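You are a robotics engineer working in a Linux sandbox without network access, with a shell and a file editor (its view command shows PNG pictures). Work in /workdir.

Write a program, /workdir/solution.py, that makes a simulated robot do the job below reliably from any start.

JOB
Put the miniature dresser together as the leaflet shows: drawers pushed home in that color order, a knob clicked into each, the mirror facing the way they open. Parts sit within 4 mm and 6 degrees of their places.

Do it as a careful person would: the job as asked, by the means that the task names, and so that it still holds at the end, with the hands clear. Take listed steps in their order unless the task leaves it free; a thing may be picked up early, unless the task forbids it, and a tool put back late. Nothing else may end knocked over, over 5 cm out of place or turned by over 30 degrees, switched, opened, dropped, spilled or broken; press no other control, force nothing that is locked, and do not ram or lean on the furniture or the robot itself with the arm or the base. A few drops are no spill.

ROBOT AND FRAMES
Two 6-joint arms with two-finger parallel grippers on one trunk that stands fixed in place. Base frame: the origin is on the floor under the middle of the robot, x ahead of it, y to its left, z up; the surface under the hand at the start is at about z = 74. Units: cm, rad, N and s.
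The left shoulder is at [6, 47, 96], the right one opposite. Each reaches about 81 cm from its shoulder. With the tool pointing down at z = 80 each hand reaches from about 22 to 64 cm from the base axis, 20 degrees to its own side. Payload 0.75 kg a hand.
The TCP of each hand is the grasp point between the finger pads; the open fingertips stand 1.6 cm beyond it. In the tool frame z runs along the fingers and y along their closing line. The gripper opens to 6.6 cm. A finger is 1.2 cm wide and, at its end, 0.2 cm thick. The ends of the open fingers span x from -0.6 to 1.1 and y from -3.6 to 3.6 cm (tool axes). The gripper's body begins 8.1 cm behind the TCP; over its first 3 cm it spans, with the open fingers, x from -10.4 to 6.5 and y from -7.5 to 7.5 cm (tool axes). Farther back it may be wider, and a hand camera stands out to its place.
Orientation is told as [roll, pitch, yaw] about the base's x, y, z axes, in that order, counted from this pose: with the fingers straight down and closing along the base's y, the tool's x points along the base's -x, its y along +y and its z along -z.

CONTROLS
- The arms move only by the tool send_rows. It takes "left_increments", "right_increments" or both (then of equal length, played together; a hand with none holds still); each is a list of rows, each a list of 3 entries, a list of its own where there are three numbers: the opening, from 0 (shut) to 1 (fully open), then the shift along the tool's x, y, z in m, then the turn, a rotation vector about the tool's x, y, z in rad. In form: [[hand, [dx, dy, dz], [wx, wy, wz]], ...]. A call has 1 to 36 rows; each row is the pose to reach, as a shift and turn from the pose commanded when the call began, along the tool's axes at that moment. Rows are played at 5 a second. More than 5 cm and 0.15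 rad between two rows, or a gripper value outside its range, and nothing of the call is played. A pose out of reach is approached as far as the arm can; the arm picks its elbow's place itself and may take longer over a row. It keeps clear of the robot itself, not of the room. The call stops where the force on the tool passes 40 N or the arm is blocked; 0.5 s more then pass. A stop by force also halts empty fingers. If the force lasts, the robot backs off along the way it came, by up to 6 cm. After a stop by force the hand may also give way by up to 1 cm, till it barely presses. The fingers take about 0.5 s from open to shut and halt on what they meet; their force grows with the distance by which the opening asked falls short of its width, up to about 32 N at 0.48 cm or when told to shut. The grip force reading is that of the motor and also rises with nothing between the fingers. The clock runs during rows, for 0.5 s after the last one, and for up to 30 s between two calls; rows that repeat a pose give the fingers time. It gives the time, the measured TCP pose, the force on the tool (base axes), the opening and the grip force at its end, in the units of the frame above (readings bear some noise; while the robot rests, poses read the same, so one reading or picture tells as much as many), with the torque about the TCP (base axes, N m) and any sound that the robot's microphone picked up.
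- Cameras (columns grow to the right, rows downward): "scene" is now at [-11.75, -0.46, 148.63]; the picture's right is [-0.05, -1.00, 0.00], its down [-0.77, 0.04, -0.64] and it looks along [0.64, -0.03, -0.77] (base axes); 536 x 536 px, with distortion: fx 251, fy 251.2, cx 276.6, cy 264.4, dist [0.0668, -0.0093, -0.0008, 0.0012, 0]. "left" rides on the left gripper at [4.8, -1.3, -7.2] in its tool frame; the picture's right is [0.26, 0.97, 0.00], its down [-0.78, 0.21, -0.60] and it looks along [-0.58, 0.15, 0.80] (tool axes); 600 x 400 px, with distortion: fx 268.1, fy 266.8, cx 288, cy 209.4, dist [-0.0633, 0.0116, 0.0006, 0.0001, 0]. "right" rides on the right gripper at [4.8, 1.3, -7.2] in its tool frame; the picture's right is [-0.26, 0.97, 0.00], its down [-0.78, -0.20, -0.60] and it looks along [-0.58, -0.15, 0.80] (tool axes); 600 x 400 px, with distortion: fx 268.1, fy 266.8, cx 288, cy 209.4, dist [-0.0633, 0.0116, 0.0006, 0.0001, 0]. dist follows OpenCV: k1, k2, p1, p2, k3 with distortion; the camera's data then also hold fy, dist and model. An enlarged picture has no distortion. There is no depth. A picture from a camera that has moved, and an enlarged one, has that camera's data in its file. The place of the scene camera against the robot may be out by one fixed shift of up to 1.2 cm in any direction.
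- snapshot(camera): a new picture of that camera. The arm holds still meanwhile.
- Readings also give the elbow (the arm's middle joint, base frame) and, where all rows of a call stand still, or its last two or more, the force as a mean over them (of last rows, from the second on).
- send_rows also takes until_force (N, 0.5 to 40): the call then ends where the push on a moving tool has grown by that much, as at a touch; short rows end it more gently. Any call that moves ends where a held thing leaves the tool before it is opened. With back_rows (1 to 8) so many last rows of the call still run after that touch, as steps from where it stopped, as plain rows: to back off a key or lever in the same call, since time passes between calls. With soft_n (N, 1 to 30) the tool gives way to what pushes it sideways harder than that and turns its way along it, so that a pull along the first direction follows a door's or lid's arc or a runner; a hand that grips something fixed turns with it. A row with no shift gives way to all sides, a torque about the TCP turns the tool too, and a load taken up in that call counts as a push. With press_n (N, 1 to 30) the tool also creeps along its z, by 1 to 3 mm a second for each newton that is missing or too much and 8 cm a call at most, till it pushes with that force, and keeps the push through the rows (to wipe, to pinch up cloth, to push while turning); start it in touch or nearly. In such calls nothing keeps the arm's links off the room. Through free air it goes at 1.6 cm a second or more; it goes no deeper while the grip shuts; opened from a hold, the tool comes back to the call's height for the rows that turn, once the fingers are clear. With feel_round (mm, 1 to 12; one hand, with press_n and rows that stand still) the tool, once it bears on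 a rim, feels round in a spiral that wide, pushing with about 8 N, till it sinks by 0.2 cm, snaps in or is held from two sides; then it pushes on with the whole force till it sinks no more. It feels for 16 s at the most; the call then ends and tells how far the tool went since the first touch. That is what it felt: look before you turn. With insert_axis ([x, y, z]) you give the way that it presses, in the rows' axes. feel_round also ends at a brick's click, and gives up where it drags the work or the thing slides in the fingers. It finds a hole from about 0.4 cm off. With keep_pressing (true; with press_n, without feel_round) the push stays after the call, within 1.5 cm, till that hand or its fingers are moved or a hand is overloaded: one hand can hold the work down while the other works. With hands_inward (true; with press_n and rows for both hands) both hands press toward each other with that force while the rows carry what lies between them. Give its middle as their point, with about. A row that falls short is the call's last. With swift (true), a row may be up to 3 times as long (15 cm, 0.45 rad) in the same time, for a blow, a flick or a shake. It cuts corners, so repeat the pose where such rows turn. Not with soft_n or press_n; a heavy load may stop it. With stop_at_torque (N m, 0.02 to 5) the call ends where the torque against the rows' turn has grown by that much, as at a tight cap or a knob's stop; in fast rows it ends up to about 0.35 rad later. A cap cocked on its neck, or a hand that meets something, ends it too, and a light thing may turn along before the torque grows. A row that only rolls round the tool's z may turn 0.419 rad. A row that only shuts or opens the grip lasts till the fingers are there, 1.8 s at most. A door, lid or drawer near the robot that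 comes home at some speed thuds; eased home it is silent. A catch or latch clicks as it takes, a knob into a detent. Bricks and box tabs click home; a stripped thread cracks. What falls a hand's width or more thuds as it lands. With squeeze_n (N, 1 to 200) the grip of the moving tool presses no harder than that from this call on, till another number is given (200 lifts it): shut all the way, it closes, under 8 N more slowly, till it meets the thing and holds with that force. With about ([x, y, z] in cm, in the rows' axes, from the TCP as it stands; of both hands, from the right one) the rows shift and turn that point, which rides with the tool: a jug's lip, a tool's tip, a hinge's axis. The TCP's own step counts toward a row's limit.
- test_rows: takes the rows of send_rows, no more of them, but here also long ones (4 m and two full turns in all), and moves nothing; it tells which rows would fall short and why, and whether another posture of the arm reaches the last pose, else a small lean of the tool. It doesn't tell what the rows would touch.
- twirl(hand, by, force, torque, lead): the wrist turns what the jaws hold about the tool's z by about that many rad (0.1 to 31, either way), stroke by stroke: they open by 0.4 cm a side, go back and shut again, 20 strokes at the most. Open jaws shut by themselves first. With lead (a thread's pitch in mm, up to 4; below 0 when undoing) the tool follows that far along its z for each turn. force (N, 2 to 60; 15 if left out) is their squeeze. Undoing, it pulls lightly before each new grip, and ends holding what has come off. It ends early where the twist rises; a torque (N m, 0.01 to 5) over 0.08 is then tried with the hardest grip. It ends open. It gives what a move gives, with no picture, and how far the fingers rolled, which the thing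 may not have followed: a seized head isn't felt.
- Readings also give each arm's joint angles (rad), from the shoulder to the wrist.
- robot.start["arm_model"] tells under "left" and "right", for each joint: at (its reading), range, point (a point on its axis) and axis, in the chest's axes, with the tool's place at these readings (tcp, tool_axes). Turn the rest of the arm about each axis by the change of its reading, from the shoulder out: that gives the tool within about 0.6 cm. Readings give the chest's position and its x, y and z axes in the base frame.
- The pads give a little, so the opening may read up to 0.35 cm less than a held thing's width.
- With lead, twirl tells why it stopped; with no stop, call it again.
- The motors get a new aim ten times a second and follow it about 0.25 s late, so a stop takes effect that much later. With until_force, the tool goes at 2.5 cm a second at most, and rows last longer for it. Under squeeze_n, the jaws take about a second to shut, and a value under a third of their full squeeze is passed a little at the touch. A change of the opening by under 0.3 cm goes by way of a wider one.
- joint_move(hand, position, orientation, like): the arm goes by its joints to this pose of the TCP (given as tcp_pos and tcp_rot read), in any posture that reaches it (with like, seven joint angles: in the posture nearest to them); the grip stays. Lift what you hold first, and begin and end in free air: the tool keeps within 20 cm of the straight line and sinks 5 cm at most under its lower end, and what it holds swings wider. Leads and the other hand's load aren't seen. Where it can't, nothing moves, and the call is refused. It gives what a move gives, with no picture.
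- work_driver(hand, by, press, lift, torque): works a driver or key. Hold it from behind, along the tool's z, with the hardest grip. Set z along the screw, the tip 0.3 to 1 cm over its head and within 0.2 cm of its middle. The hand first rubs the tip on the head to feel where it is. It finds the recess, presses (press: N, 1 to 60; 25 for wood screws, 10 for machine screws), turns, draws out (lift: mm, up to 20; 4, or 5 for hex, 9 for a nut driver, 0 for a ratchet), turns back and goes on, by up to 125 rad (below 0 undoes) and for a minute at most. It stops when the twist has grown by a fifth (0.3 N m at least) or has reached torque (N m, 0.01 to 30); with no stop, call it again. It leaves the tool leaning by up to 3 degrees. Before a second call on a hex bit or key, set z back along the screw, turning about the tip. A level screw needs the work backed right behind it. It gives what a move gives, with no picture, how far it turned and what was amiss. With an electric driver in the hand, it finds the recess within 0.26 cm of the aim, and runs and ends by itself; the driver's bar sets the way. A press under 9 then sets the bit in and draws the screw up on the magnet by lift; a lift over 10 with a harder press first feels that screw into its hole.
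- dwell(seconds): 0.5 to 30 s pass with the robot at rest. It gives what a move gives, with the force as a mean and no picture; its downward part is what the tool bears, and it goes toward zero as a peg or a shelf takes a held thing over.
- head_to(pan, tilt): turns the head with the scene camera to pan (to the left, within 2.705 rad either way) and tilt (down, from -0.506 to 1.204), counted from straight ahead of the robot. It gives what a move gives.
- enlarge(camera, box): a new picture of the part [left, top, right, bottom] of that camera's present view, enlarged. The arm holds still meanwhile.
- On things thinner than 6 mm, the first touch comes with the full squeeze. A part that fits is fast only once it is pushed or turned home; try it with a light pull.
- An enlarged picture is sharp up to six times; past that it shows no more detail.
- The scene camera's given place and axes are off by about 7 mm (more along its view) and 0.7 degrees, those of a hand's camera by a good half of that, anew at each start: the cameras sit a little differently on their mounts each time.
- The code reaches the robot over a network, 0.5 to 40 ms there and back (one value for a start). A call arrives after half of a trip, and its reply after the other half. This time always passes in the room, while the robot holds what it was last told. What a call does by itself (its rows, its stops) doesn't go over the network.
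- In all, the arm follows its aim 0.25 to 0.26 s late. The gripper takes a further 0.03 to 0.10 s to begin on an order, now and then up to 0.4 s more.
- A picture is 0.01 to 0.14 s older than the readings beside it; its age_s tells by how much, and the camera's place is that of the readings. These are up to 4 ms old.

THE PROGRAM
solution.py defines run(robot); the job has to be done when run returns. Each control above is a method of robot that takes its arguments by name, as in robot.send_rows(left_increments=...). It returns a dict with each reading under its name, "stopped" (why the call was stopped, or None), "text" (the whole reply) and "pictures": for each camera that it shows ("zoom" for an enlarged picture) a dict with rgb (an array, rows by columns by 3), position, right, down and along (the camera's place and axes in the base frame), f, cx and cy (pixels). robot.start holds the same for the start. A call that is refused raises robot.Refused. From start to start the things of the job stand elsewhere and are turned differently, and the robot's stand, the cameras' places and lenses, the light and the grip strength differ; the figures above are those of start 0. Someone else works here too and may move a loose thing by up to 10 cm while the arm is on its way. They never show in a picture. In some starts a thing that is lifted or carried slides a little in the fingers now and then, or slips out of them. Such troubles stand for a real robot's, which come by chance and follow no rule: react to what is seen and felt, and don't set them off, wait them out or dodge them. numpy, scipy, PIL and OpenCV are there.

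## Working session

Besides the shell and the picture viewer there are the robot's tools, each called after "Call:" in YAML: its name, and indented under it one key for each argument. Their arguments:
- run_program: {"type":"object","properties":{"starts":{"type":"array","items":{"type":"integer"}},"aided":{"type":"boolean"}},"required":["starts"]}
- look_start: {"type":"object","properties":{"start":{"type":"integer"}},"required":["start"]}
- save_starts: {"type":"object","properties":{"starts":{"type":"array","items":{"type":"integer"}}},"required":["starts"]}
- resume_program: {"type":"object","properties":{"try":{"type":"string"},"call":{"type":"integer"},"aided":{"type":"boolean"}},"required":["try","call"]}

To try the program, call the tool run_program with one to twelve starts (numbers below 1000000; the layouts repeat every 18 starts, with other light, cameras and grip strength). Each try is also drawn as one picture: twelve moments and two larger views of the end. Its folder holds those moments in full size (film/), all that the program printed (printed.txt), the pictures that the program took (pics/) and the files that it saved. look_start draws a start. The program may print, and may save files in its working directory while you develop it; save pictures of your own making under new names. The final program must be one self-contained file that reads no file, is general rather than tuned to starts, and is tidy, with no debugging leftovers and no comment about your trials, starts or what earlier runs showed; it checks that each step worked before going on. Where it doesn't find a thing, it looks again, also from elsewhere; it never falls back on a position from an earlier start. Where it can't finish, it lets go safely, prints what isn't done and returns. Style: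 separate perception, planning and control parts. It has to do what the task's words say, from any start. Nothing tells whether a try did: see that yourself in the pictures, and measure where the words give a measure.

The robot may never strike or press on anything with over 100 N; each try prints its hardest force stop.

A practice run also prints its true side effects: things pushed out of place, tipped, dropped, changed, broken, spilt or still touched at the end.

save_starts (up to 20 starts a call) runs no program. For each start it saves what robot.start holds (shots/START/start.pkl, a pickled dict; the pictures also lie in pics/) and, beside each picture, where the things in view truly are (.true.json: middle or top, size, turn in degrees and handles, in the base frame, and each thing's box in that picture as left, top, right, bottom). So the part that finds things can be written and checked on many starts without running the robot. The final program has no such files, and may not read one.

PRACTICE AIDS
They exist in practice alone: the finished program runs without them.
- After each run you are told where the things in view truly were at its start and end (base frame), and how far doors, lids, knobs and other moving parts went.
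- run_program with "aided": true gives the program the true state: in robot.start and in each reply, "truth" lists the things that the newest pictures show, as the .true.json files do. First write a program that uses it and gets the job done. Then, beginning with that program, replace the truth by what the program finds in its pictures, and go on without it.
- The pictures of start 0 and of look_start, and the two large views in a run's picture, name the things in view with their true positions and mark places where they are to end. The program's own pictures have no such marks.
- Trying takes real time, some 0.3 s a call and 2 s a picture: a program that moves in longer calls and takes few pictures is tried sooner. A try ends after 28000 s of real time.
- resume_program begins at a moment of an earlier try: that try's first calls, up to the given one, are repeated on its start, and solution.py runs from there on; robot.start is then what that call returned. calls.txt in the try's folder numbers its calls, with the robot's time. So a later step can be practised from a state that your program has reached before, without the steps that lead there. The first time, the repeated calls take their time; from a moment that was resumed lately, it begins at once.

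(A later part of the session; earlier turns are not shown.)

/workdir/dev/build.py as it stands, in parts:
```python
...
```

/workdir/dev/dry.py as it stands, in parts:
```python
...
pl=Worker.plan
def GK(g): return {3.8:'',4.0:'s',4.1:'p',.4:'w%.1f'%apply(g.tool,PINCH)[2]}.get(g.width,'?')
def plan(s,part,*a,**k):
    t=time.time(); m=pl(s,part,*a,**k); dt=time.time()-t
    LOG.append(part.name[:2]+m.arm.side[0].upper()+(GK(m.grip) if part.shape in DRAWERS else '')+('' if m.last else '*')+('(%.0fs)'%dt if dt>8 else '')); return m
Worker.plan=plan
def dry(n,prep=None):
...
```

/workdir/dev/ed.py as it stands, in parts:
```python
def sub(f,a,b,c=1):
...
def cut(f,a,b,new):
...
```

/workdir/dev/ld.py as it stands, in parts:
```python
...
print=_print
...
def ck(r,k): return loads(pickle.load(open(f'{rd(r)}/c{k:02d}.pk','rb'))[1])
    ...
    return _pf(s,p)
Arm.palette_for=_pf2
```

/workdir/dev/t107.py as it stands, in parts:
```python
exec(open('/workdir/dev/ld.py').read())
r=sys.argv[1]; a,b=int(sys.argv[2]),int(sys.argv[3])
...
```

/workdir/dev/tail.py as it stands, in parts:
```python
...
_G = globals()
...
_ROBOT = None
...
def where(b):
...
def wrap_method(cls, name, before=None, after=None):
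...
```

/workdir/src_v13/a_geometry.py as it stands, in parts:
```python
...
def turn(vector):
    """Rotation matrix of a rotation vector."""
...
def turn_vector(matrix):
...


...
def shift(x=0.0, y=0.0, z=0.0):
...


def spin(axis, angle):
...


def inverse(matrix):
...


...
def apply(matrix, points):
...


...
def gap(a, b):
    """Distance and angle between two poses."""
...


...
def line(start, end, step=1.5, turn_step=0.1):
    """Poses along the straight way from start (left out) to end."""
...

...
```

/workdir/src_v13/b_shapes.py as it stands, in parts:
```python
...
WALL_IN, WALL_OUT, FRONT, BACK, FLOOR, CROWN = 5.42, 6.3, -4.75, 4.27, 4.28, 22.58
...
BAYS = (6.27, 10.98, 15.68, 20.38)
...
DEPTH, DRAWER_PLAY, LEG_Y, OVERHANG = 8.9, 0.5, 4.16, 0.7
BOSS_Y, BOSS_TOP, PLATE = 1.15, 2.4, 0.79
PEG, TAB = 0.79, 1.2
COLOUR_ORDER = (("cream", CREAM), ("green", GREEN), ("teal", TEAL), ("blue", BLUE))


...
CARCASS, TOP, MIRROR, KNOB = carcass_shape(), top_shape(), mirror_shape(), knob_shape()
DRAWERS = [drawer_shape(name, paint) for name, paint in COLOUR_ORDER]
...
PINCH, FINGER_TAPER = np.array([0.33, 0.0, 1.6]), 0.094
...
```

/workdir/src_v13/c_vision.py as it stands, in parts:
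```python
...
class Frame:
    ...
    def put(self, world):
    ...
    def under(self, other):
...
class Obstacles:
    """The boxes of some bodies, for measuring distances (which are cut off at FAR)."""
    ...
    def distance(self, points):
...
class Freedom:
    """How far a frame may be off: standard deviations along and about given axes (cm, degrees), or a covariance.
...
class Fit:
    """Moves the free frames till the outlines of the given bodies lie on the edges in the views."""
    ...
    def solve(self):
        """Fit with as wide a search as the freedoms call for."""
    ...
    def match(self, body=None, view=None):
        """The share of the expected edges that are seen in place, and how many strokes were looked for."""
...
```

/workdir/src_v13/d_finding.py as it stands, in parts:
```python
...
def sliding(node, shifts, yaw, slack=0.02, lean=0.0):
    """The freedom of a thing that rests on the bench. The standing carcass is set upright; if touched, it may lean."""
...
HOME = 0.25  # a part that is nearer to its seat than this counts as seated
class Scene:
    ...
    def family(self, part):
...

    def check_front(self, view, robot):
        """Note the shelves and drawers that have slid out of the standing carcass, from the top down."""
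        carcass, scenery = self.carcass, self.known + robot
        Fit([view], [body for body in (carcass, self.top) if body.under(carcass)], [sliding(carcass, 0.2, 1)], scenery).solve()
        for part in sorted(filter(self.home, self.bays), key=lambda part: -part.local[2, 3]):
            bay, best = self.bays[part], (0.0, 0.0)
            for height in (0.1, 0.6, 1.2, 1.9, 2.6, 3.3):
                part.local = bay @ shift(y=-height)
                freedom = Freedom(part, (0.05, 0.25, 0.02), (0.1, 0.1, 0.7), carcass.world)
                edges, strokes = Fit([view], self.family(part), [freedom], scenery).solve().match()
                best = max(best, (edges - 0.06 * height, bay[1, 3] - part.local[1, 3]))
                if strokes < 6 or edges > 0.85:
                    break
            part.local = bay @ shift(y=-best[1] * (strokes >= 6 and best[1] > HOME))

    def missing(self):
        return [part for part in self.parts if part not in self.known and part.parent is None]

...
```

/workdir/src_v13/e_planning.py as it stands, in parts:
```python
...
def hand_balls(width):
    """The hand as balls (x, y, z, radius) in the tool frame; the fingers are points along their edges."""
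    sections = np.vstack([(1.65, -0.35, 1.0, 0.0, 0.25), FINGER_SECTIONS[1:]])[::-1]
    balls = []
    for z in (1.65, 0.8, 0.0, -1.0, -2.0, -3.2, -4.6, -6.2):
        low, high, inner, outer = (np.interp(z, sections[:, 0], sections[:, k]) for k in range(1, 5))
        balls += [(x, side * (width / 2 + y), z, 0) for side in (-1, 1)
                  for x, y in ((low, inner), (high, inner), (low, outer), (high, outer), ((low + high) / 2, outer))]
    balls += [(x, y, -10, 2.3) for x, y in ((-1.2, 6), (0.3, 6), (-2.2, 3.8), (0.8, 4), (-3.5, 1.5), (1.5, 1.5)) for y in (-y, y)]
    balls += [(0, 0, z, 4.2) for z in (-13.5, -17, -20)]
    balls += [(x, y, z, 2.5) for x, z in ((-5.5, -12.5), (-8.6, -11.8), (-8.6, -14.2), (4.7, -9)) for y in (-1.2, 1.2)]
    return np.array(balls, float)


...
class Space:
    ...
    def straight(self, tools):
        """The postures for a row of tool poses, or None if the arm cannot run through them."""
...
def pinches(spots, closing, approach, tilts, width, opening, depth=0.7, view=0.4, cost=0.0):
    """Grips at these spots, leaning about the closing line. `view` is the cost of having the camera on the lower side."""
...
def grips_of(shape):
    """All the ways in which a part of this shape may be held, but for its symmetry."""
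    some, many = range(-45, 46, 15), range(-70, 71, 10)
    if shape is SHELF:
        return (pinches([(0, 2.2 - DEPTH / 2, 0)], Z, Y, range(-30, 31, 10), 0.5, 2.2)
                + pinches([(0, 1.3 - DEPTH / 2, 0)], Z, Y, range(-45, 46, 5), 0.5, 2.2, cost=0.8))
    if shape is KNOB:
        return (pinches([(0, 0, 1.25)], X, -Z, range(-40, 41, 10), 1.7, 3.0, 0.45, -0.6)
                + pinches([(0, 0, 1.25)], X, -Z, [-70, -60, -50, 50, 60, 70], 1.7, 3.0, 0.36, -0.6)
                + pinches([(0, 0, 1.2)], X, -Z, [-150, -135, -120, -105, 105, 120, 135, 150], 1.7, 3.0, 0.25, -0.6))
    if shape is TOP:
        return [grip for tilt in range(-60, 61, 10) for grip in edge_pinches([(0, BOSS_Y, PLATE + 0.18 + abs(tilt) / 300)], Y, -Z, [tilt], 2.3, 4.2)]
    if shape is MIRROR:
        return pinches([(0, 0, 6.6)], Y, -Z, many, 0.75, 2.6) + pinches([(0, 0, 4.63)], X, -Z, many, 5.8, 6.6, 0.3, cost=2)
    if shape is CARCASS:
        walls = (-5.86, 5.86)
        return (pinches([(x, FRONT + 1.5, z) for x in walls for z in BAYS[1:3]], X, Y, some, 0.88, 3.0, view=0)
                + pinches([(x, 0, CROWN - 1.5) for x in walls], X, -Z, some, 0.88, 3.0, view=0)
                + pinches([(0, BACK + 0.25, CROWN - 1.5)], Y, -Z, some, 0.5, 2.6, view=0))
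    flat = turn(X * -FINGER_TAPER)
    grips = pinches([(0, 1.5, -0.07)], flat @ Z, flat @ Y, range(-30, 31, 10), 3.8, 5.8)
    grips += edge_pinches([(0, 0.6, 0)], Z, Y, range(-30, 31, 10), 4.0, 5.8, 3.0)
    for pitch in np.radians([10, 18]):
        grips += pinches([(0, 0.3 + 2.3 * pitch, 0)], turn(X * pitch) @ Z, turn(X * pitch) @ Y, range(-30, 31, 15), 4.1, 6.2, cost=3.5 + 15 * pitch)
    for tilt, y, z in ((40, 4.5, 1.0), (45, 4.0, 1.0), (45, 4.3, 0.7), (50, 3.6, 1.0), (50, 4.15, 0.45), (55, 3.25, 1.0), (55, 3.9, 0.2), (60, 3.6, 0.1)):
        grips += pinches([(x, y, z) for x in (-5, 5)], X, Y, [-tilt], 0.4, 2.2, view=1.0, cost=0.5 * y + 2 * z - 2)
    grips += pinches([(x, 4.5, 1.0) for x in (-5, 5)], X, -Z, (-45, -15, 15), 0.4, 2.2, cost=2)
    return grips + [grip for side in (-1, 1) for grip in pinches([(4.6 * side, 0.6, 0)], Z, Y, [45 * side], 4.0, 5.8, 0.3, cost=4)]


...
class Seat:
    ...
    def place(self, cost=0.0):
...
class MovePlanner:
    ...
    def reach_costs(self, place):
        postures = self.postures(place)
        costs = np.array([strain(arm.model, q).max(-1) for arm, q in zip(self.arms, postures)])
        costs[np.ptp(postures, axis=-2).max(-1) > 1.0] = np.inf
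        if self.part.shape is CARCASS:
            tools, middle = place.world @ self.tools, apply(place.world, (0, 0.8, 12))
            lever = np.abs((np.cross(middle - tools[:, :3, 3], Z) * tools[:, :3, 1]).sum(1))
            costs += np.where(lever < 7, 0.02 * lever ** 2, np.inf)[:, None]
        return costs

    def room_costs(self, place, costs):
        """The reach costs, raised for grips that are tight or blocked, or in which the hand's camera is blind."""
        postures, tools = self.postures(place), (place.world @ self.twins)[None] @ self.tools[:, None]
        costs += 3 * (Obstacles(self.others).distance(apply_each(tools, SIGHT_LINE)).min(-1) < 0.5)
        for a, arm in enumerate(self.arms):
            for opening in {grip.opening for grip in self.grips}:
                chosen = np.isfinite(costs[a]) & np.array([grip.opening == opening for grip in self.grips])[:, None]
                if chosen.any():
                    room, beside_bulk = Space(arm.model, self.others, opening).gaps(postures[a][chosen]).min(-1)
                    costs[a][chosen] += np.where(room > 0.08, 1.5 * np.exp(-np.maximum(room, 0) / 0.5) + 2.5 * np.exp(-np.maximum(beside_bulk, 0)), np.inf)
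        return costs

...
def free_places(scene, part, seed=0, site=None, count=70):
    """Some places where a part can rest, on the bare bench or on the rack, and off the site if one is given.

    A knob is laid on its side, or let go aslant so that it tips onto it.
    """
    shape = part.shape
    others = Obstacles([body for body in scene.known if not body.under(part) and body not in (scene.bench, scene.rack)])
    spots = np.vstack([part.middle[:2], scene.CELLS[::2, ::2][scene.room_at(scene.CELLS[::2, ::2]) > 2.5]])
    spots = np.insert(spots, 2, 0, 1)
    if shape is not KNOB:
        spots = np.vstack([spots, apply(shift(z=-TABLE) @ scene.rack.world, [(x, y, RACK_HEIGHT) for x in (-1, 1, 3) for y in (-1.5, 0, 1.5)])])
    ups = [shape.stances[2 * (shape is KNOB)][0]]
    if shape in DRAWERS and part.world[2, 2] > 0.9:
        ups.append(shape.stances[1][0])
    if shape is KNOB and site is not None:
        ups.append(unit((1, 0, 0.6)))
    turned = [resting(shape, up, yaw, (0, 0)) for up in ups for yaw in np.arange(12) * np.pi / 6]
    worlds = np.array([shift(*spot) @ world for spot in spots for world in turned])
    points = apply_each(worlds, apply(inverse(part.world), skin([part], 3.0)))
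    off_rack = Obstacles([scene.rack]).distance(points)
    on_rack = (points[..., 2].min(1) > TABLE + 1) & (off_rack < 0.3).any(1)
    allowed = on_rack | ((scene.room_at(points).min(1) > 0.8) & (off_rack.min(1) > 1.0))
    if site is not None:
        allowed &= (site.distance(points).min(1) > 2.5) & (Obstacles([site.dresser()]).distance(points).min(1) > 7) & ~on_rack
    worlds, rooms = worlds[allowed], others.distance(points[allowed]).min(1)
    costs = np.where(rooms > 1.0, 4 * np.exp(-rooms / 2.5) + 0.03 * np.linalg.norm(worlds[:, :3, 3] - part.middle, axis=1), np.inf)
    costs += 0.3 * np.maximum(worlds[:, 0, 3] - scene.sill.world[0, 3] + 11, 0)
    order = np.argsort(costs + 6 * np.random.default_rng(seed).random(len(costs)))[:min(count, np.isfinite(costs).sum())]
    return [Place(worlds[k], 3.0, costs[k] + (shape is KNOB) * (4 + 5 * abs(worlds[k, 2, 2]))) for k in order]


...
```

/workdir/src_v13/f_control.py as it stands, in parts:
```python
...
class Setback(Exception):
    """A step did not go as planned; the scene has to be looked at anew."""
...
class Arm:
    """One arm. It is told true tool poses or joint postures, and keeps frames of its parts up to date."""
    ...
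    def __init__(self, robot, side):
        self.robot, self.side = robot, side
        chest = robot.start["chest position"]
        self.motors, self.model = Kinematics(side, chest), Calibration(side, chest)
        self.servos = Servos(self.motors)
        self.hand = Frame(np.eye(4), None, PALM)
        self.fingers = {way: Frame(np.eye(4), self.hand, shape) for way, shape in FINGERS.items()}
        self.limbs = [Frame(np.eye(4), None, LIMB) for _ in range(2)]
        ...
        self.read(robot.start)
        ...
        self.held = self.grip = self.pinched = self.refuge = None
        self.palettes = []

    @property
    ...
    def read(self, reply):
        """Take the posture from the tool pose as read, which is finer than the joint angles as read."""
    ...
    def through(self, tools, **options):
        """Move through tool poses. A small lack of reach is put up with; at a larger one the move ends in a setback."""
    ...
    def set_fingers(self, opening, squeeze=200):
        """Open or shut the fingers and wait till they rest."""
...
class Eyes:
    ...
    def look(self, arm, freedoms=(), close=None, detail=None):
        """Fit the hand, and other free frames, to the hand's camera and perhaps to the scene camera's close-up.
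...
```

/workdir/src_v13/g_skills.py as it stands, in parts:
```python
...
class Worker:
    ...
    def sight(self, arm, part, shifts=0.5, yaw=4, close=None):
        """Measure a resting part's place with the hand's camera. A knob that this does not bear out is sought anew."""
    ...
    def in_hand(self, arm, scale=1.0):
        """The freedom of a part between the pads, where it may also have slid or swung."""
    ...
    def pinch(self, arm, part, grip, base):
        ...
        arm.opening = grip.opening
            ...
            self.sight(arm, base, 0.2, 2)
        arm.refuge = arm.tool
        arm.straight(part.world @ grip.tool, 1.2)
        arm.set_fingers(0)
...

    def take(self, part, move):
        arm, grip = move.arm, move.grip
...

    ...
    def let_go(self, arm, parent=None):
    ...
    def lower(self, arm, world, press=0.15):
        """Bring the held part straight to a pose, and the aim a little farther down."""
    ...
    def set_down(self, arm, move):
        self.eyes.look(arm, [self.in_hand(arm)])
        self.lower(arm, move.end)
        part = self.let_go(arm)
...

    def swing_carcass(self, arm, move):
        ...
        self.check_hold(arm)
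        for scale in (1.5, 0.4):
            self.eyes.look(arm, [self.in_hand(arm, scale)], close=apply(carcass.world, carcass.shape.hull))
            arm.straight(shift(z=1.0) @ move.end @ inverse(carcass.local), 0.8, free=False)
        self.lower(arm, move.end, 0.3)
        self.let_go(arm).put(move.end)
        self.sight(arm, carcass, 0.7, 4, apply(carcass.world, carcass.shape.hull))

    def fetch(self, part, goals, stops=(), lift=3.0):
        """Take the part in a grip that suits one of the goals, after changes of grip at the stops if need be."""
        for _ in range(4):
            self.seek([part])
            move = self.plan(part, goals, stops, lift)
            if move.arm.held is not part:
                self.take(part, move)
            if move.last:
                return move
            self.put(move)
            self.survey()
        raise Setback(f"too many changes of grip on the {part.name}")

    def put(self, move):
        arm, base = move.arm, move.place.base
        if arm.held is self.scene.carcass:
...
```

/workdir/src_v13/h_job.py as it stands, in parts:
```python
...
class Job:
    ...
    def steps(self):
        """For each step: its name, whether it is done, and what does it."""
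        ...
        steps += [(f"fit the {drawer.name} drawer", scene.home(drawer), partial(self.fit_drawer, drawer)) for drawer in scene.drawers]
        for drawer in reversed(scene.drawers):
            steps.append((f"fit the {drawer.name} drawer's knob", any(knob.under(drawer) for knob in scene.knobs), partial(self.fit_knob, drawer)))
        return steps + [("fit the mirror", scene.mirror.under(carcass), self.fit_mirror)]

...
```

```bash
cd /workdir; cat > /tmp/e1.py <<'E'
exec(open('/workdir/dev/ed.py').read())
# A: deep carcass grips
sub('e','''        return (pinches([(x, FRONT + 1.5, z) for x in walls for z in BAYS[1:3]], X, Y, some, 0.88, 3.0, view=0)
''','''        deep = pinches([(x, FRONT, z + DRAWER_PLAY / 3) for x in walls for z in BAYS[1:3]], X, Y, (-30, -15, -8, 0, 8, 15, 30), 0.88, 3.0, 3.4, 0)
        for grip in deep:
            grip.tool = grip.tool @ shift(x=0.25)
        return (deep + pinches([(x, FRONT + 1.5, z) for x in walls for z in BAYS[1:3]], X, Y, (-45, 45), 0.88, 3.0, view=0)
''')
sub('e','''            tools, middle = place.world @ self.tools, apply(place.world, (0, 0.8, 12))
            lever = np.abs((np.cross(middle - tools[:, :3, 3], Z) * tools[:, :3, 1]).sum(1))
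            costs += np.where(lever < 7, 0.02 * lever ** 2, np.inf)[:, None]
''','''            tools = place.world @ self.tools @ shift(*PINCH)
            lever = np.abs((np.cross(apply(place.world, CARCASS_WEIGHT) - tools[:, :3, 3], Z) * tools[:, :3, 1]).sum(1))
            costs += np.where(lever < 6, 0.2 * lever ** 2, np.inf)[:, None]
''')
sub('b','PEG, TAB = 0.79, 1.2\n','PEG, TAB = 0.79, 1.2\nCARCASS_WEIGHT = (0, 0.6, 11.7)\n')
cut('g','''        for scale in (1.5, 0.4):
            self.eyes.look(arm, [self.in_hand(arm, scale)], close''','''    def fetch(''','''        for scale in (1.5, 0.4):
            self.eyes.look(arm, [self.in_hand(arm, scale)], close=apply(carcass.world, carcass.shape.hull))
            swung = turn_vector(carcass.local @ move.grip.tool)[1]
            if abs(swung) > 0.12:
                self.rock_down(arm, move.end, swung)
                break
            arm.straight(shift(z=1.0) @ move.end @ inverse(carcass.local), 0.8, free=False)
        self.lower(arm, move.end, 0.3)
        self.let_go(arm).put(move.end)
        self.sight(arm, carcass, 0.7, 4, apply(carcass.world, carcass.shape.hull))

    def rock_down(self, arm, end, swung):
        """Set down a part that has swung in the pinch: first its lowest corner, then roll it over that so that it swings back."""
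        part = arm.held
        part.local = shift(*PINCH) @ spin(Y, -swung) @ shift(*-PINCH) @ part.local
        tool, corners = end @ inverse(part.local), apply(end, part.shape.hull)
        turns = [turn(tool[:3, 1] * angle) for angle in np.linspace(swung, 0, math.ceil(abs(swung) / 0.04) + 1)]
        lever = apply(tool, PINCH) - corners[(corners @ turns[0][2]).argmin()]
        tools = [shift(*(rotation @ lever - lever - 0.15 * Z)) @ tool for rotation in turns]
        arm.through(line(arm.tool, shift(z=0.8) @ tools[0], 0.8) + tools, free=False)

''')
# B: bulk, blocked approach, shunned grips
sub('e','((-5.5, -12.5), (-8.6, -11.8), (-8.6, -14.2), (4.7, -9))','((-5.5, -12.5), (-9.3, -11.8), (-9.3, -14.2), (4.7, -9))')
sub('e','''        """The reach costs, raised for grips that are tight or blocked, or in which the hand's camera is blind."""''',
'''        """The reach costs, raised for grips that are tight or blocked, that have failed, or in which the hand's camera is blind."""''')
sub('e','''        for a, arm in enumerate(self.arms):
            for opening in''','''        for a, arm in enumerate(self.arms):
            for tool in arm.failed_grips:
                costs[a] += 10 * (np.abs((tools - tool) * (1, 1, 1, 0.2)).max((-1, -2)) < 0.25)
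            for opening in''')
sub('f','        self.palettes = []\n','        self.palettes, self.failed_grips = [], []\n')
cut('g','''        arm.refuge = arm.tool
        arm.straight(part.world @ grip.tool, 1.2)''','''    def take(''','''        arm.refuge, tool = arm.tool, part.world @ grip.tool
        arm.failed_grips.append(tool)
        arm.straight(tool, 1.2)
        if gap(arm.tool, tool)[0] > 1.0:
            raise Setback(f"the hand is held up on its way to the {part.name}")
        arm.set_fingers(0)
        arm.grip, arm.pinched = grip, arm.width
        if not max(grip.width - 0.4, grip.width / 3) < arm.width < 1.1 * grip.width + 0.3:
            raise Setback(f"the fingers missed the {part.name}")
        arm.failed_grips.pop()

''')
# C: clutter margin, close-up at set-down
sub('e','''    others = Obstacles([body for body in scene.known if not body.under(part) and body not in (scene.bench, scene.rack)])''',
'''    others = Obstacles([body for body in scene.known + scene.clutter if not body.under(part) and body not in (scene.bench, scene.rack)])''')
sub('e','''    if site is not None:
        allowed &= (site''','''    allowed &= Obstacles(scene.clutter).distance(points).min(1) > 4
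    if site is not None:
        allowed &= (site''')
sub('g','''        self.eyes.look(arm, [self.in_hand(arm)])
        self.lower''','''        self.eyes.look(arm, [self.in_hand(arm)], None if arm.held.shape is KNOB else apply(arm.held.world, arm.held.shape.hull))
        self.lower''')
# D: end-to-end knob grip
sub('e','''[-150, -135, -120, -105, 105, 120, 135, 150], 1.7, 3.0, 0.25, -0.6))''','''[-150, -135, -120, -105, 105, 120, 135, 150], 1.7, 3.0, 0.25, -0.6)
                + pinches([(0, 0, 0.59)], Z, X, [0], 2.76, 4.4, 0.45, cost=4))''')
# E: shelves
cut('d','''    def check_front(''','''    def missing(''','''    def protrusion(self, part, view, scenery):
        """How far a shelf or a drawer stands out of the carcass, or 0 if the view hardly shows it."""
        bay, best = self.bays[part], (0.0, 0.0)
        for height in (0.1, 0.6, 1.2, 1.9, 2.6, 3.3):
            part.local = bay @ shift(y=-height)
            freedom = Freedom(part, (0.05, 0.25, 0.02), (0.1, 0.1, 0.7), self.carcass.world)
            edges, strokes = Fit([view], self.family(part), [freedom], scenery).solve().match()
            best = max(best, (edges - 0.06 * height, bay[1, 3] - part.local[1, 3]))
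            if strokes < 6 or edges > 0.85:
                break
        return best[1] * (strokes >= 6)

    def check_front(self, view, robot):
        """Note the shelves and drawers that have slid out of the standing carcass, from the top down.

        Under a drawer, a shelf's upper edge is easily taken for its lower one. There a small slide is
        judged by the drawer, which rides along with its shelf.
        """
        carcass, scenery = self.carcass, self.known + robot
        Fit([view], [body for body in (carcass, self.top) if body.under(carcass)], [sliding(carcass, 0.2, 1)], scenery).solve()
        riders, heights = dict(zip(reversed(self.shelves), self.drawers)), {}
        for part in sorted(filter(self.home, self.bays), key=lambda part: -part.local[2, 3]):
            height = heights[part] = self.protrusion(part, view, scenery)
            if height < 0.9 and part in riders and riders[part].under(carcass):
                height = min(0.9, heights.get(riders[part], 0.0))
            part.local = self.bays[part] @ shift(y=-height * (height > HOME))

''')
sub('h','''        for drawer in reversed(scene.drawers):
''','''        for k in (3, 2):
            name = f"make sure of shelf {k}"
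            steps.append((name, name in self.rounds, partial(self.push_shelf, scene.shelves[k - 1])))
        for drawer in reversed(scene.drawers):
''')
sub('/workdir/dev/ld.py','Arm.palette_for=_pf2','Arm.palette_for=_pf2; Arm.failed_grips=[]')
E
python /tmp/e1.py; grep -n "class Obstacles" -A28 src/c_vision.py | head -50; cat dev/t99.py
```

```text
34:class Obstacles:
35-    """The boxes of some bodies, for measuring distances (which are cut off at FAR)."""
36-
37-    FAR = 8.0
38-
39-    def __init__(self, bodies):
40-        worlds = np.array([body.world for body in bodies for _ in body.shape.boxes]).reshape(-1, 4, 4)
41-        boxes = np.array([box for body in bodies for box in body.shape.boxes]).reshape(-1, 2, 3)
42-        self.axes, self.halves = worlds[:, :3, :3], (boxes[:, 1] - boxes[:, 0]) / 2
43-        self.centres = worlds[:, :3, 3] + np.einsum("bij,bj->bi", self.axes, boxes.mean(1))
44-        self.spans = np.einsum("bij,bj->bi", np.abs(self.axes), self.halves) + self.FAR
45-
46-    def distance(self, points):
47-        flat = points.reshape(-1, 3)
48-        nearest, low, high = np.full(len(flat), self.FAR), flat.min(0), flat.max(0)
49-        for k in np.flatnonzero(((self.centres + self.spans > low) & (self.centres - self.spans < high)).all(1)):
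50-            x, y, z = np.abs(self.axes[k].T @ (flat - self.centres[k]).T) - self.halves[k][:, None]
51-            outside = np.sqrt(np.maximum(x, 0) ** 2 + np.maximum(y, 0) ** 2 + np.maximum(z, 0) ** 2)
52-            nearest = np.minimum(nearest, outside + np.minimum(np.maximum(np.maximum(x, y), z), 0))
53-        return nearest.reshape(points.shape[:-1])
54-
55-
56-class Freedom:
57-    """How far a frame may be off: standard deviations along and about given axes (cm, degrees), or a covariance.
58-
59-    The jumps are larger steps, in the same terms, that the frame may have made all at once.
60-    """
61-
62-    def __init__(self, node, shifts=0.0, turns=0.0, axes=None, pivot=None, covariance=None, jumps=()):
import sys
_a=sys.argv; __name__='x'
exec(open('/workdir/dev/dry.py').read())
Worker.sight=lambda *a,**k:None
ff=Worker.face_front
def face(s,p):
    r=ff(s,p); t=r[2].pose(0)@r[1].tool; LOG.append('\n  push %s z%.0f %s at %s along %s cam %s'%(p.name,p.middle[2],r[0].side[0],t[:3,3].round(1),t[:3,2].round(2),t[:3,0].round(1))); return r
Worker.face_front=face
done=set()
def survey(E):
    S=E.scene
    for key,cond in (('up',S.carcass.world[2,2]>.99 and all(s.under(S.carcass) for s in S.shelves) and abs(S.carcass.world[0,3]-45.5)<1.5),('end',S.mirror.under(S.carcass))):
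        if cond and (id(S),key) not in done:
            done.add((id(S),key))
            for p,b in S.bays.items():
                if S.home(p): p.local=b@shift(y=-.6)
Eyes.survey=survey
for n in map(int,_a[1:]): dry(n)Traceback (most recent call last):
  File "/tmp/e1.py", line 111, in <module>
    sub('/workdir/dev/ld.py','Arm.palette_for=_pf2','Arm.palette_for=_pf2; Arm.failed_grips=[]')
    ~~~^^^^^^^^^^^^^^^^^^^^^^^^^^^^^^^^^^^^^^^^^^^^^^^^^^^^^^^^^^^^^^^^^^^^^^^^^^^^^^^^^^^^^^^^^
  File "<string>", line 3, in sub
FileNotFoundError: [Errno 2] No such file or directory: '/workdir//workdir/dev/ld.py'
```

```bash
cd /workdir; sed -i 's/^Arm.palette_for=_pf2$/Arm.palette_for=_pf2; Arm.failed_grips=[]/' dev/ld.py; python - <<'E'
exec(open('/workdir/dev/ed.py').read())
sub('dev/dry.py',"def GK(g)","Worker.sight=lambda *a,**k:None\ndef GK(g)")
sub('dev/dry.py',"(GK(m.grip) if part.shape in DRAWERS else '')","(GK(m.grip) if part.shape in DRAWERS else '[%.1f,%.1f]'%tuple(apply(m.grip.tool,PINCH)[1:]) if part.shape is CARCASS else 'E'*(m.grip.width==2.76))")
E
export OMP_NUM_THREADS=1; (python dev/dry.py 0 1 2 3 4 5 6 7 8 > /tmp/d0.txt 2>&1 &  python dev/dry.py 9 10 11 12 13 14 15 16 17 > /tmp/d1.txt 2>&1; wait); cat /tmp/d0.txt /tmp/d1.txt | grep -v "is together" | cut -c1-260
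```

```text
0 site 21.0 -1.0 caR[-1.5,14.7] shR shR shR caR[-1.4,10.5] toR* toR crL grL teL* teLw0.2 blL* blLw0.5 knR knR knR knR miR rows 2832 37s
1 site 21.0 -3.0 knR caR[-1.4,10.5] shR shR shR caR[-1.4,10.5] toR* toR crLp* crL grL teLw0.5 blL* blLw0.5 knR knR knR knR miR rows 2989 45s
2 site 21.0 -6.0 crL grL caR[-1.4,10.4] shR shR shR caR[-1.4,10.5] toR* toR crL grL teL* teLw0.5 blL* blLw0.5 knR knR knR knR miR rows 3030 43s
3 site 26.0 -7.0 crR teL knR caR[-1.4,10.5] shR shR shR caR[-1.5,10.0] toR crR grLw0.2 teLw0.2 !strain(straight) blLw0.5 knR knR knR knR miR rows 2922 46s
4 site 21.0 2.0 crLp knR knR caL[4.5,20.5]* caL[-1.5,10.0] shR shR shR caL[-1.5,10.0] toR* toR crL grL teLw0.5 blRw0.5 knR knR knR knR miR rows 3052 51s
5 site 21.0 2.0 crLs blR knR caL[-1.4,10.4] shR shR shR caL[-1.5,10.0] toR* toR crL grL teLp* teLw-0.4 blRw0.5 knR knR knR knR miR rows 3019 45s
6 site 21.0 -1.0 crRs* crL caL[-1.5,14.7] shR shR shR knR caR[-1.4,10.5] toR crL grL teL* teLw-0.4 blL* blLw0.5 knR knR knR knR miR rows 3032 48s
7 site 21.0 -1.0 crL teL caL[-1.4,10.4] shR shR shR caR[-1.4,10.5] toR* toR crL grL teL* teLw0.5 blLw0.5 knR knR knR knR* knL miR rows 3069 42s
8 site 21.0 -3.0 knR knR knR caR[-1.4,10.5] shR shR shR caR[-1.4,10.5] toR* toR crL grL teL* teLw-0.4 blL* blLw0.5 knR knR knR knR miR rows 3055 64s
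9 site 21.0 -3.0 knR caR[-1.4,10.5] shR shR shR caR[-1.4,10.5] toR* toR crL grL teL* teLw0.5 blL* blLw0.5 knR knR knR knR miR rows 2931 56s
10 site 26.0 2.0 crL blR knR knR caL[-1.4,10.9] shR shR shR caL[-1.4,10.5] toR* toR crL grLw-0.4 teL* teLw-0.1 blR* blRw0.5 knR knR knR knR miR rows 3208 57s
11 site 26.0 2.0 caL[4.5,20.6]* caL[-1.5,10.0] shR shR shR knR caL[-1.4,10.5] toR* toR crL grL teLp* teLw-0.4 blL* blLw0.5 knR knR knR knR miR rows 2977 42s
12 site 26.0 2.0 blL knR caL[4.5,20.6]* caL[-1.5,10.0] shR shR shR caL[-1.5,10.0] toR* toR crLs grL teLw0.5 blL* blLw0.5 knR knR knR knR* knR miR rows 3079 57s
13 site 26.0 7.0 grL blL knR caL[-1.4,10.9] shR shR shR caL[-1.4,10.5] toR* toR crL grL teL* teLw-0.4 blR* blRw0.5 knR knR knR knR* knR miR rows 3240 52s
14 site 21.0 7.0 crLs knR caL[-1.4,10.4] shR shR shR caL[-1.4,10.4] toR* toR crL grL teLw0.2 blLw0.5 knR knR knR knR miR rows 2769 38s
15 site 26.0 2.0 blL knR caL[4.5,20.6]* caL[-1.4,10.4] shR shR shR caL[-1.5,10.0] toR* toR crL grL teLp* teLw0.5 blL* blLw0.5 knR knR knR knR miR rows 3055 39s
16 site 21.0 -1.0 caR[-1.9,9.2] shR shR shR crR caR[-1.5,10.0] toR crR grL teLw0.5 blLw0.5 knR knR knR knR miR rows 2616 32s
17 site 26.0 2.0 blL knR knR caL[-1.5,10.0] shR shR shR caL[-1.5,10.0] toR* toR crL grL teLw0.5 blLw0.5 knR knR knR knR miR rows 2848 45s
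```

```bash
cd /workdir; for d in runs/029_* runs/030_*; do awk -v d=${d:5} '/^== /{s=$0; sub(/ +#.*/,"",s)} /TEXT|STOP|REACH/ && !/heard|click|snap/{l=$0; gsub(/^ +/,"",l); print d, s, "::", substr(l,1,110)} /^[a-z].*: /{print d, "SETBACK", substr($0,1,110)}' $d/trace.txt; done | grep -v "start56\|start64" | awk '{k=$0; gsub(/#[0-9]+/,"",k); if(!(k in S)){S[k]=1; print}}' | cut -c1-200; grep -h "heard" runs/029_*/trace.txt runs/030_*/trace.txt | sed -E 's/.*TEXT//; s/[0-9.]+/N/g' | sort | uniq -c
```

```text
029_start36 SETBACK fit the teal drawer: the teal drawer sticks
029_start41 SETBACK stand the carcass up: the knob is not where it was thought to be
029_start41 SETBACK fit the blue drawer's knob: the knob and its seat are not where they were thought to be
029_start42 SETBACK fit the mirror: the mirror does not go home
029_start43 SETBACK stand the carcass up: the carcass is not where it was thought to be
029_start43 == 5 stand the carcass up :: #234 REACH ["row 2 (row 2: the arm would meet the robot's body; short by 1.2 cm and 0.0 rad)"]
029_start46 SETBACK lay the carcass down: the fingers missed the knob
029_start46 SETBACK stand the carcass up: the fingers missed the knob
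029_start46 SETBACK fit the blue drawer: the blue drawer does not go home
029_start46 SETBACK fit the teal drawer's knob: the fingers missed the knob
029_start46 SETBACK fit the teal drawer's knob: the knob is not where it was thought to be
029_start49 SETBACK fit the blue drawer's knob: the knob and its seat are not where they were thought to be
029_start50 SETBACK fit the blue drawer's knob: the knob and its seat are not where they were thought to be
030_start41 == 1 lay the carcass down :: #49 STOP stopped in row 6 (left hand): the force on the tool passed its limit at 40 N (the readings are from a
030_start41 SETBACK fit the cream drawer: the cream is not where it was thought to be
030_start41 SETBACK fit the cream drawer: the cream is not to be found
030_start49 SETBACK fit the cream drawer's knob: the fingers missed the knob
030_start55 SETBACK fit the top: the top slipped out of the fingers
030_start55 == 9 fit the top :: #232 STOP stopped (right hand): the held thing left the tool; the commanded pose is now the measured one
030_start55 SETBACK fit the cream drawer: the cream and its seat are not where they were thought to be
030_start55 SETBACK fit the teal drawer's knob: the knob does not go in
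030_start59 SETBACK fit the cream drawer's knob: the knob is not where it was thought to be
030_start59 SETBACK fit the cream drawer's knob: no way to move the knob
030_start65 SETBACK fit the cream drawer: the left arm cannot reach a pose
030_start66 == 17 fit the cream drawer's knob :: #583 STOP stopped in row 1 (right hand): the force on the tool passed its limit at 40 N (the readings are from
030_start66 SETBACK fit the cream drawer's knob: the fingers missed the knob
030_start66 SETBACK fit the cream drawer's knob: no way to move the knob
     70  heard: snap
      2  heard: thud
      1  heard: thud, thud
```

```bash
cd /workdir; grep -B10 -A8 "cannot reach a pose" runs/030_start65/trace.txt | cut -c1-170; echo; grep -B42 "knob does not go in" runs/030_start55/trace.txt | grep -E "seen|guide" | cut -c1-120 | tail -14; echo; grep -B9 -A14 "mirror does not go home" runs/029_start42/trace.txt | cut -c1-150
```

```text
        seen [-0.04  0.01  0.13  0.11 -0.45  0.08]
   #301 fingers (4.2,) -> 4.20
   #307 front []
   #307 survey missing [] moved [] 6.7s
== 10 fit the cream drawer  #307 t=458 real=888
   plan cream left last=True from [58. 18. 82.] along [ 0.46 -0.22 -0.86] to [36.  5. 94.] along [ 0.86 -0.5  -0.08] cam [-0.5  -0.87  0.05] 1.3s
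   #309 look l 0.82/294 hand 0.08 0.3 | cream q0.90 0.08 0.1  2.7s 
   #312 fingers (0,) -> 3.85
   #316 look l 0.82/351 0.88/591 hand 0.11 0.1 | cream q0.82 0.57 31.8 | carcass q0.87 0.06 0.1  25.6s WIDE
        seen [-4.26 -0.14 13.22 -1.26 31.66 -0.38]
fit the cream drawer: the left arm cannot reach a pose
== 10 fit the cream drawer  #317 t=494 real=962 c50
   #326 front []
   #326 survey missing [] moved [] 7.7s
   plan cream left last=False from [ 26.  42. 110.] along [ 0.04  0.02 -1.  ] to [40. 16. 81.] along [ 0.8   0.39 -0.47] cam [0.39 0.27 0.88] 10.8s
   #329 look l 0.77/346 hand 0.03 0.5 | cream q0.92 0.13 1.5  2.0s 
   #331 fingers (5.8,) -> 5.81
   #333 look l 0.80/377 hand 0.08 0.3 | cream q0.89 0.09 0.1  2.3s 
   #338 front []

   #638 guide [ 0.13 -0.05  1.67 -0.02 -0.13 -0.01] [4.7, 9.0, -6.1] w1.55
   #639 guide [ 0.14  0.04  0.97 -0.08 -0.27  0.15] [-3.2, -9.8, 2.1] w1.55
   #640 guide [ 0.49  0.09  0.77  0.33 -0.88  0.1 ] [-6.9, -8.9, 3.3] w1.55
        seen [ 0.49  0.08  0.78 -0.   -0.82  0.03]
   #643 guide [ 0.48  0.01  2.7  -0.05 -0.88 -0.08] [3.3, 9.2, -6.9] w1.55
        seen [ 0.47  0.05  2.73  0.58 -0.71 -0.09]
   #646 guide [-0.06 -0.1   1.6   0.22 -0.13 -0.38] [-3.4, -8.3, 3.9] w1.55
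        seen [-0.07 -0.13  1.6  -0.09 -0.17 -0.43]
   #649 guide [-0.06 -0.08  0.98 -0.13 -0.33  0.08] [-3.7, -9.9, 3.3] w1.55
   #650 guide [-0.16 -0.03  1.64 -0.15 -0.07 -0.14] [3.7, 9.7, -5.5] w1.55
   #651 guide [-0.17 -0.03  1.04 -0.18 -0.17 -0.17] [-3.5, -7.7, 2.7] w1.55
   #652 guide [-0.01 -0.07  0.56 -0.04  0.06 -0.12] [-9.2, -12.5, 6.3] w1.55
        seen [-0.08 -0.11  0.63 -0.4  -0.02 -0.13]
   #655 guide [-0.08 -0.15  2.54 -0.5  -0.08 -0.21] [3.5, 10.0, -6.0] w1.55

        seen [-0.05  0.06  1.69  0.38 -0.41  0.04]
   #635 guide [-0.06  0.02  1.37  0.17 -0.13  0.15] [13.1, 10.1, 3.9] w0.70
   #636 guide [-0.06 -0.01  0.08  0.29 -0.09  0.12] [0.5, 1.2, 2.9] w0.70
   #638 look r 0.88/78 0.83/873 hand 0.06 0.1 | mirror q0.78 0.07 0.7 | carcass q0.81 0.06 0.3  6.4s 
        seen [-0.04  0.1   0.09  0.76 -0.42  0.27]
   #639 guide [-0.16  0.18 -0.07  0.1   0.64 -0.17] [9.2, 4.1, 9.8] w0.70
   #640 guide [-0.02  0.1   0.51  0.39  0.06 -0.05] [7.9, 5.2, -0.8] w0.70
   #642 look r 0.87/80 0.84/852 hand 0.06 0.1 | mirror q0.73 0.02 0.2 | carcass q0.81 0.05 0.2  6.4s 
        seen [-0.03  0.07  0.49  0.25  0.22  0.06]
fit the mirror: the mirror does not go home
== 15 fit the mirror  #642 t=1094 real=2323 c50
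   #649 survey missing [] moved [] 3.5s
   plan mirror right last=True from [ 27. -41. 110.] along [-0.02 -0.02 -1.  ] to [ 48.  -2. 105.] along [-0.02  0.76 -0.65] cam [0.01 0.65 0.76] 0.0s
   #653 look r 0.87/73 0.85/827 hand 0.07 0.1 | mirror q0.67 0.03 0.5 | carcass q0.82 0.06 0.2  6.1s 
        seen [-0.1  -0.01  3.2   0.06  0.18 -0.13]
   #654 guide [-0.02 -0.04  1.78 -0.34  0.01 -0.01] [15.4, 12.9, 4.2] w0.70
   #656 look r 0.88/75 0.84/849 hand 0.04 0.1 | mirror q0.66 0.09 0.8 | carcass q0.82 0.05 0.2  3.8s 
        seen [ 0.05 -0.02  1.75 -0.22 -0.69  0.11]
   #657 guide [ 0.03  0.06  1.16 -0.01 -0.49 -0.13] [16.3, 12.5, 3.6] w0.70
   #658 guide [ 0.03  0.01  0.33  0.22 -0.06  0.07] [1.1, 0.8, 4.2] w0.70
   #660 look r 0.88/76 0.83/851 hand 0.07 0.1 | mirror q0.76 0.03 0.2 | carcass q0.81 0.06 0.1  6.0s 
        seen [0.01 0.08 0.35 0.37 0.01 0.18]
   #661 guide [-0.2   0.04 -0.04 -0.05  0.63 -0.23] [6.9, 3.5, 8.5] w0.70
   #662 guide [ 0.03 -0.1  -0.02 -0.03 -0.06  0.33] [-13.9, -8.4, -5.6] w0.70
```

```bash
cd /workdir; cat > dev/t108.py <<'E'
exec(open('/workdir/dev/ld.py').read())
print(ck('030_start41',0).worker.arms[0].reply['left_tcp_pos'], ck('030_start41',0).worker.arms[0].reply['right_tcp_pos'])
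E
OMP_NUM_THREADS=1 python dev/t108.py
```

```text
[30.94, 17.29, 105.28] [32.07, -14.89, 105.32]
```

```bash
cd /workdir; cat > dev/x80.py <<'E'

_sf = Arm.set_fingers
def _weak(self, opening, squeeze=200):
    forced = abs(_ROBOT.start['left_tcp_pos'][0] - 30.94) < .1 and abs(_ROBOT.start['left_tcp_pos'][1] - 17.29) < .1
    fr = sys._getframe(1).f_locals
    if forced and opening == 0 and getattr(fr.get('part'), 'shape', None) is CARCASS and _JOB.scene.shelves[2].under(_JOB.scene.carcass) and not _G.get('_did'):
        squeeze = 13; _G['_did'] = 1; print('forced weak squeeze')
    return _sf(self, opening, squeeze)
Arm.set_fingers = _weak
wrap_method(Worker, 'rock_down', None, lambda self, r, c, arm, end, swung: print('rock_down #%d %.2f' % (_ROBOT.n, swung)))
E
cp -r src src_v14; python dev/build.py exp=dev/x80.py
```

```text
(no output)
```

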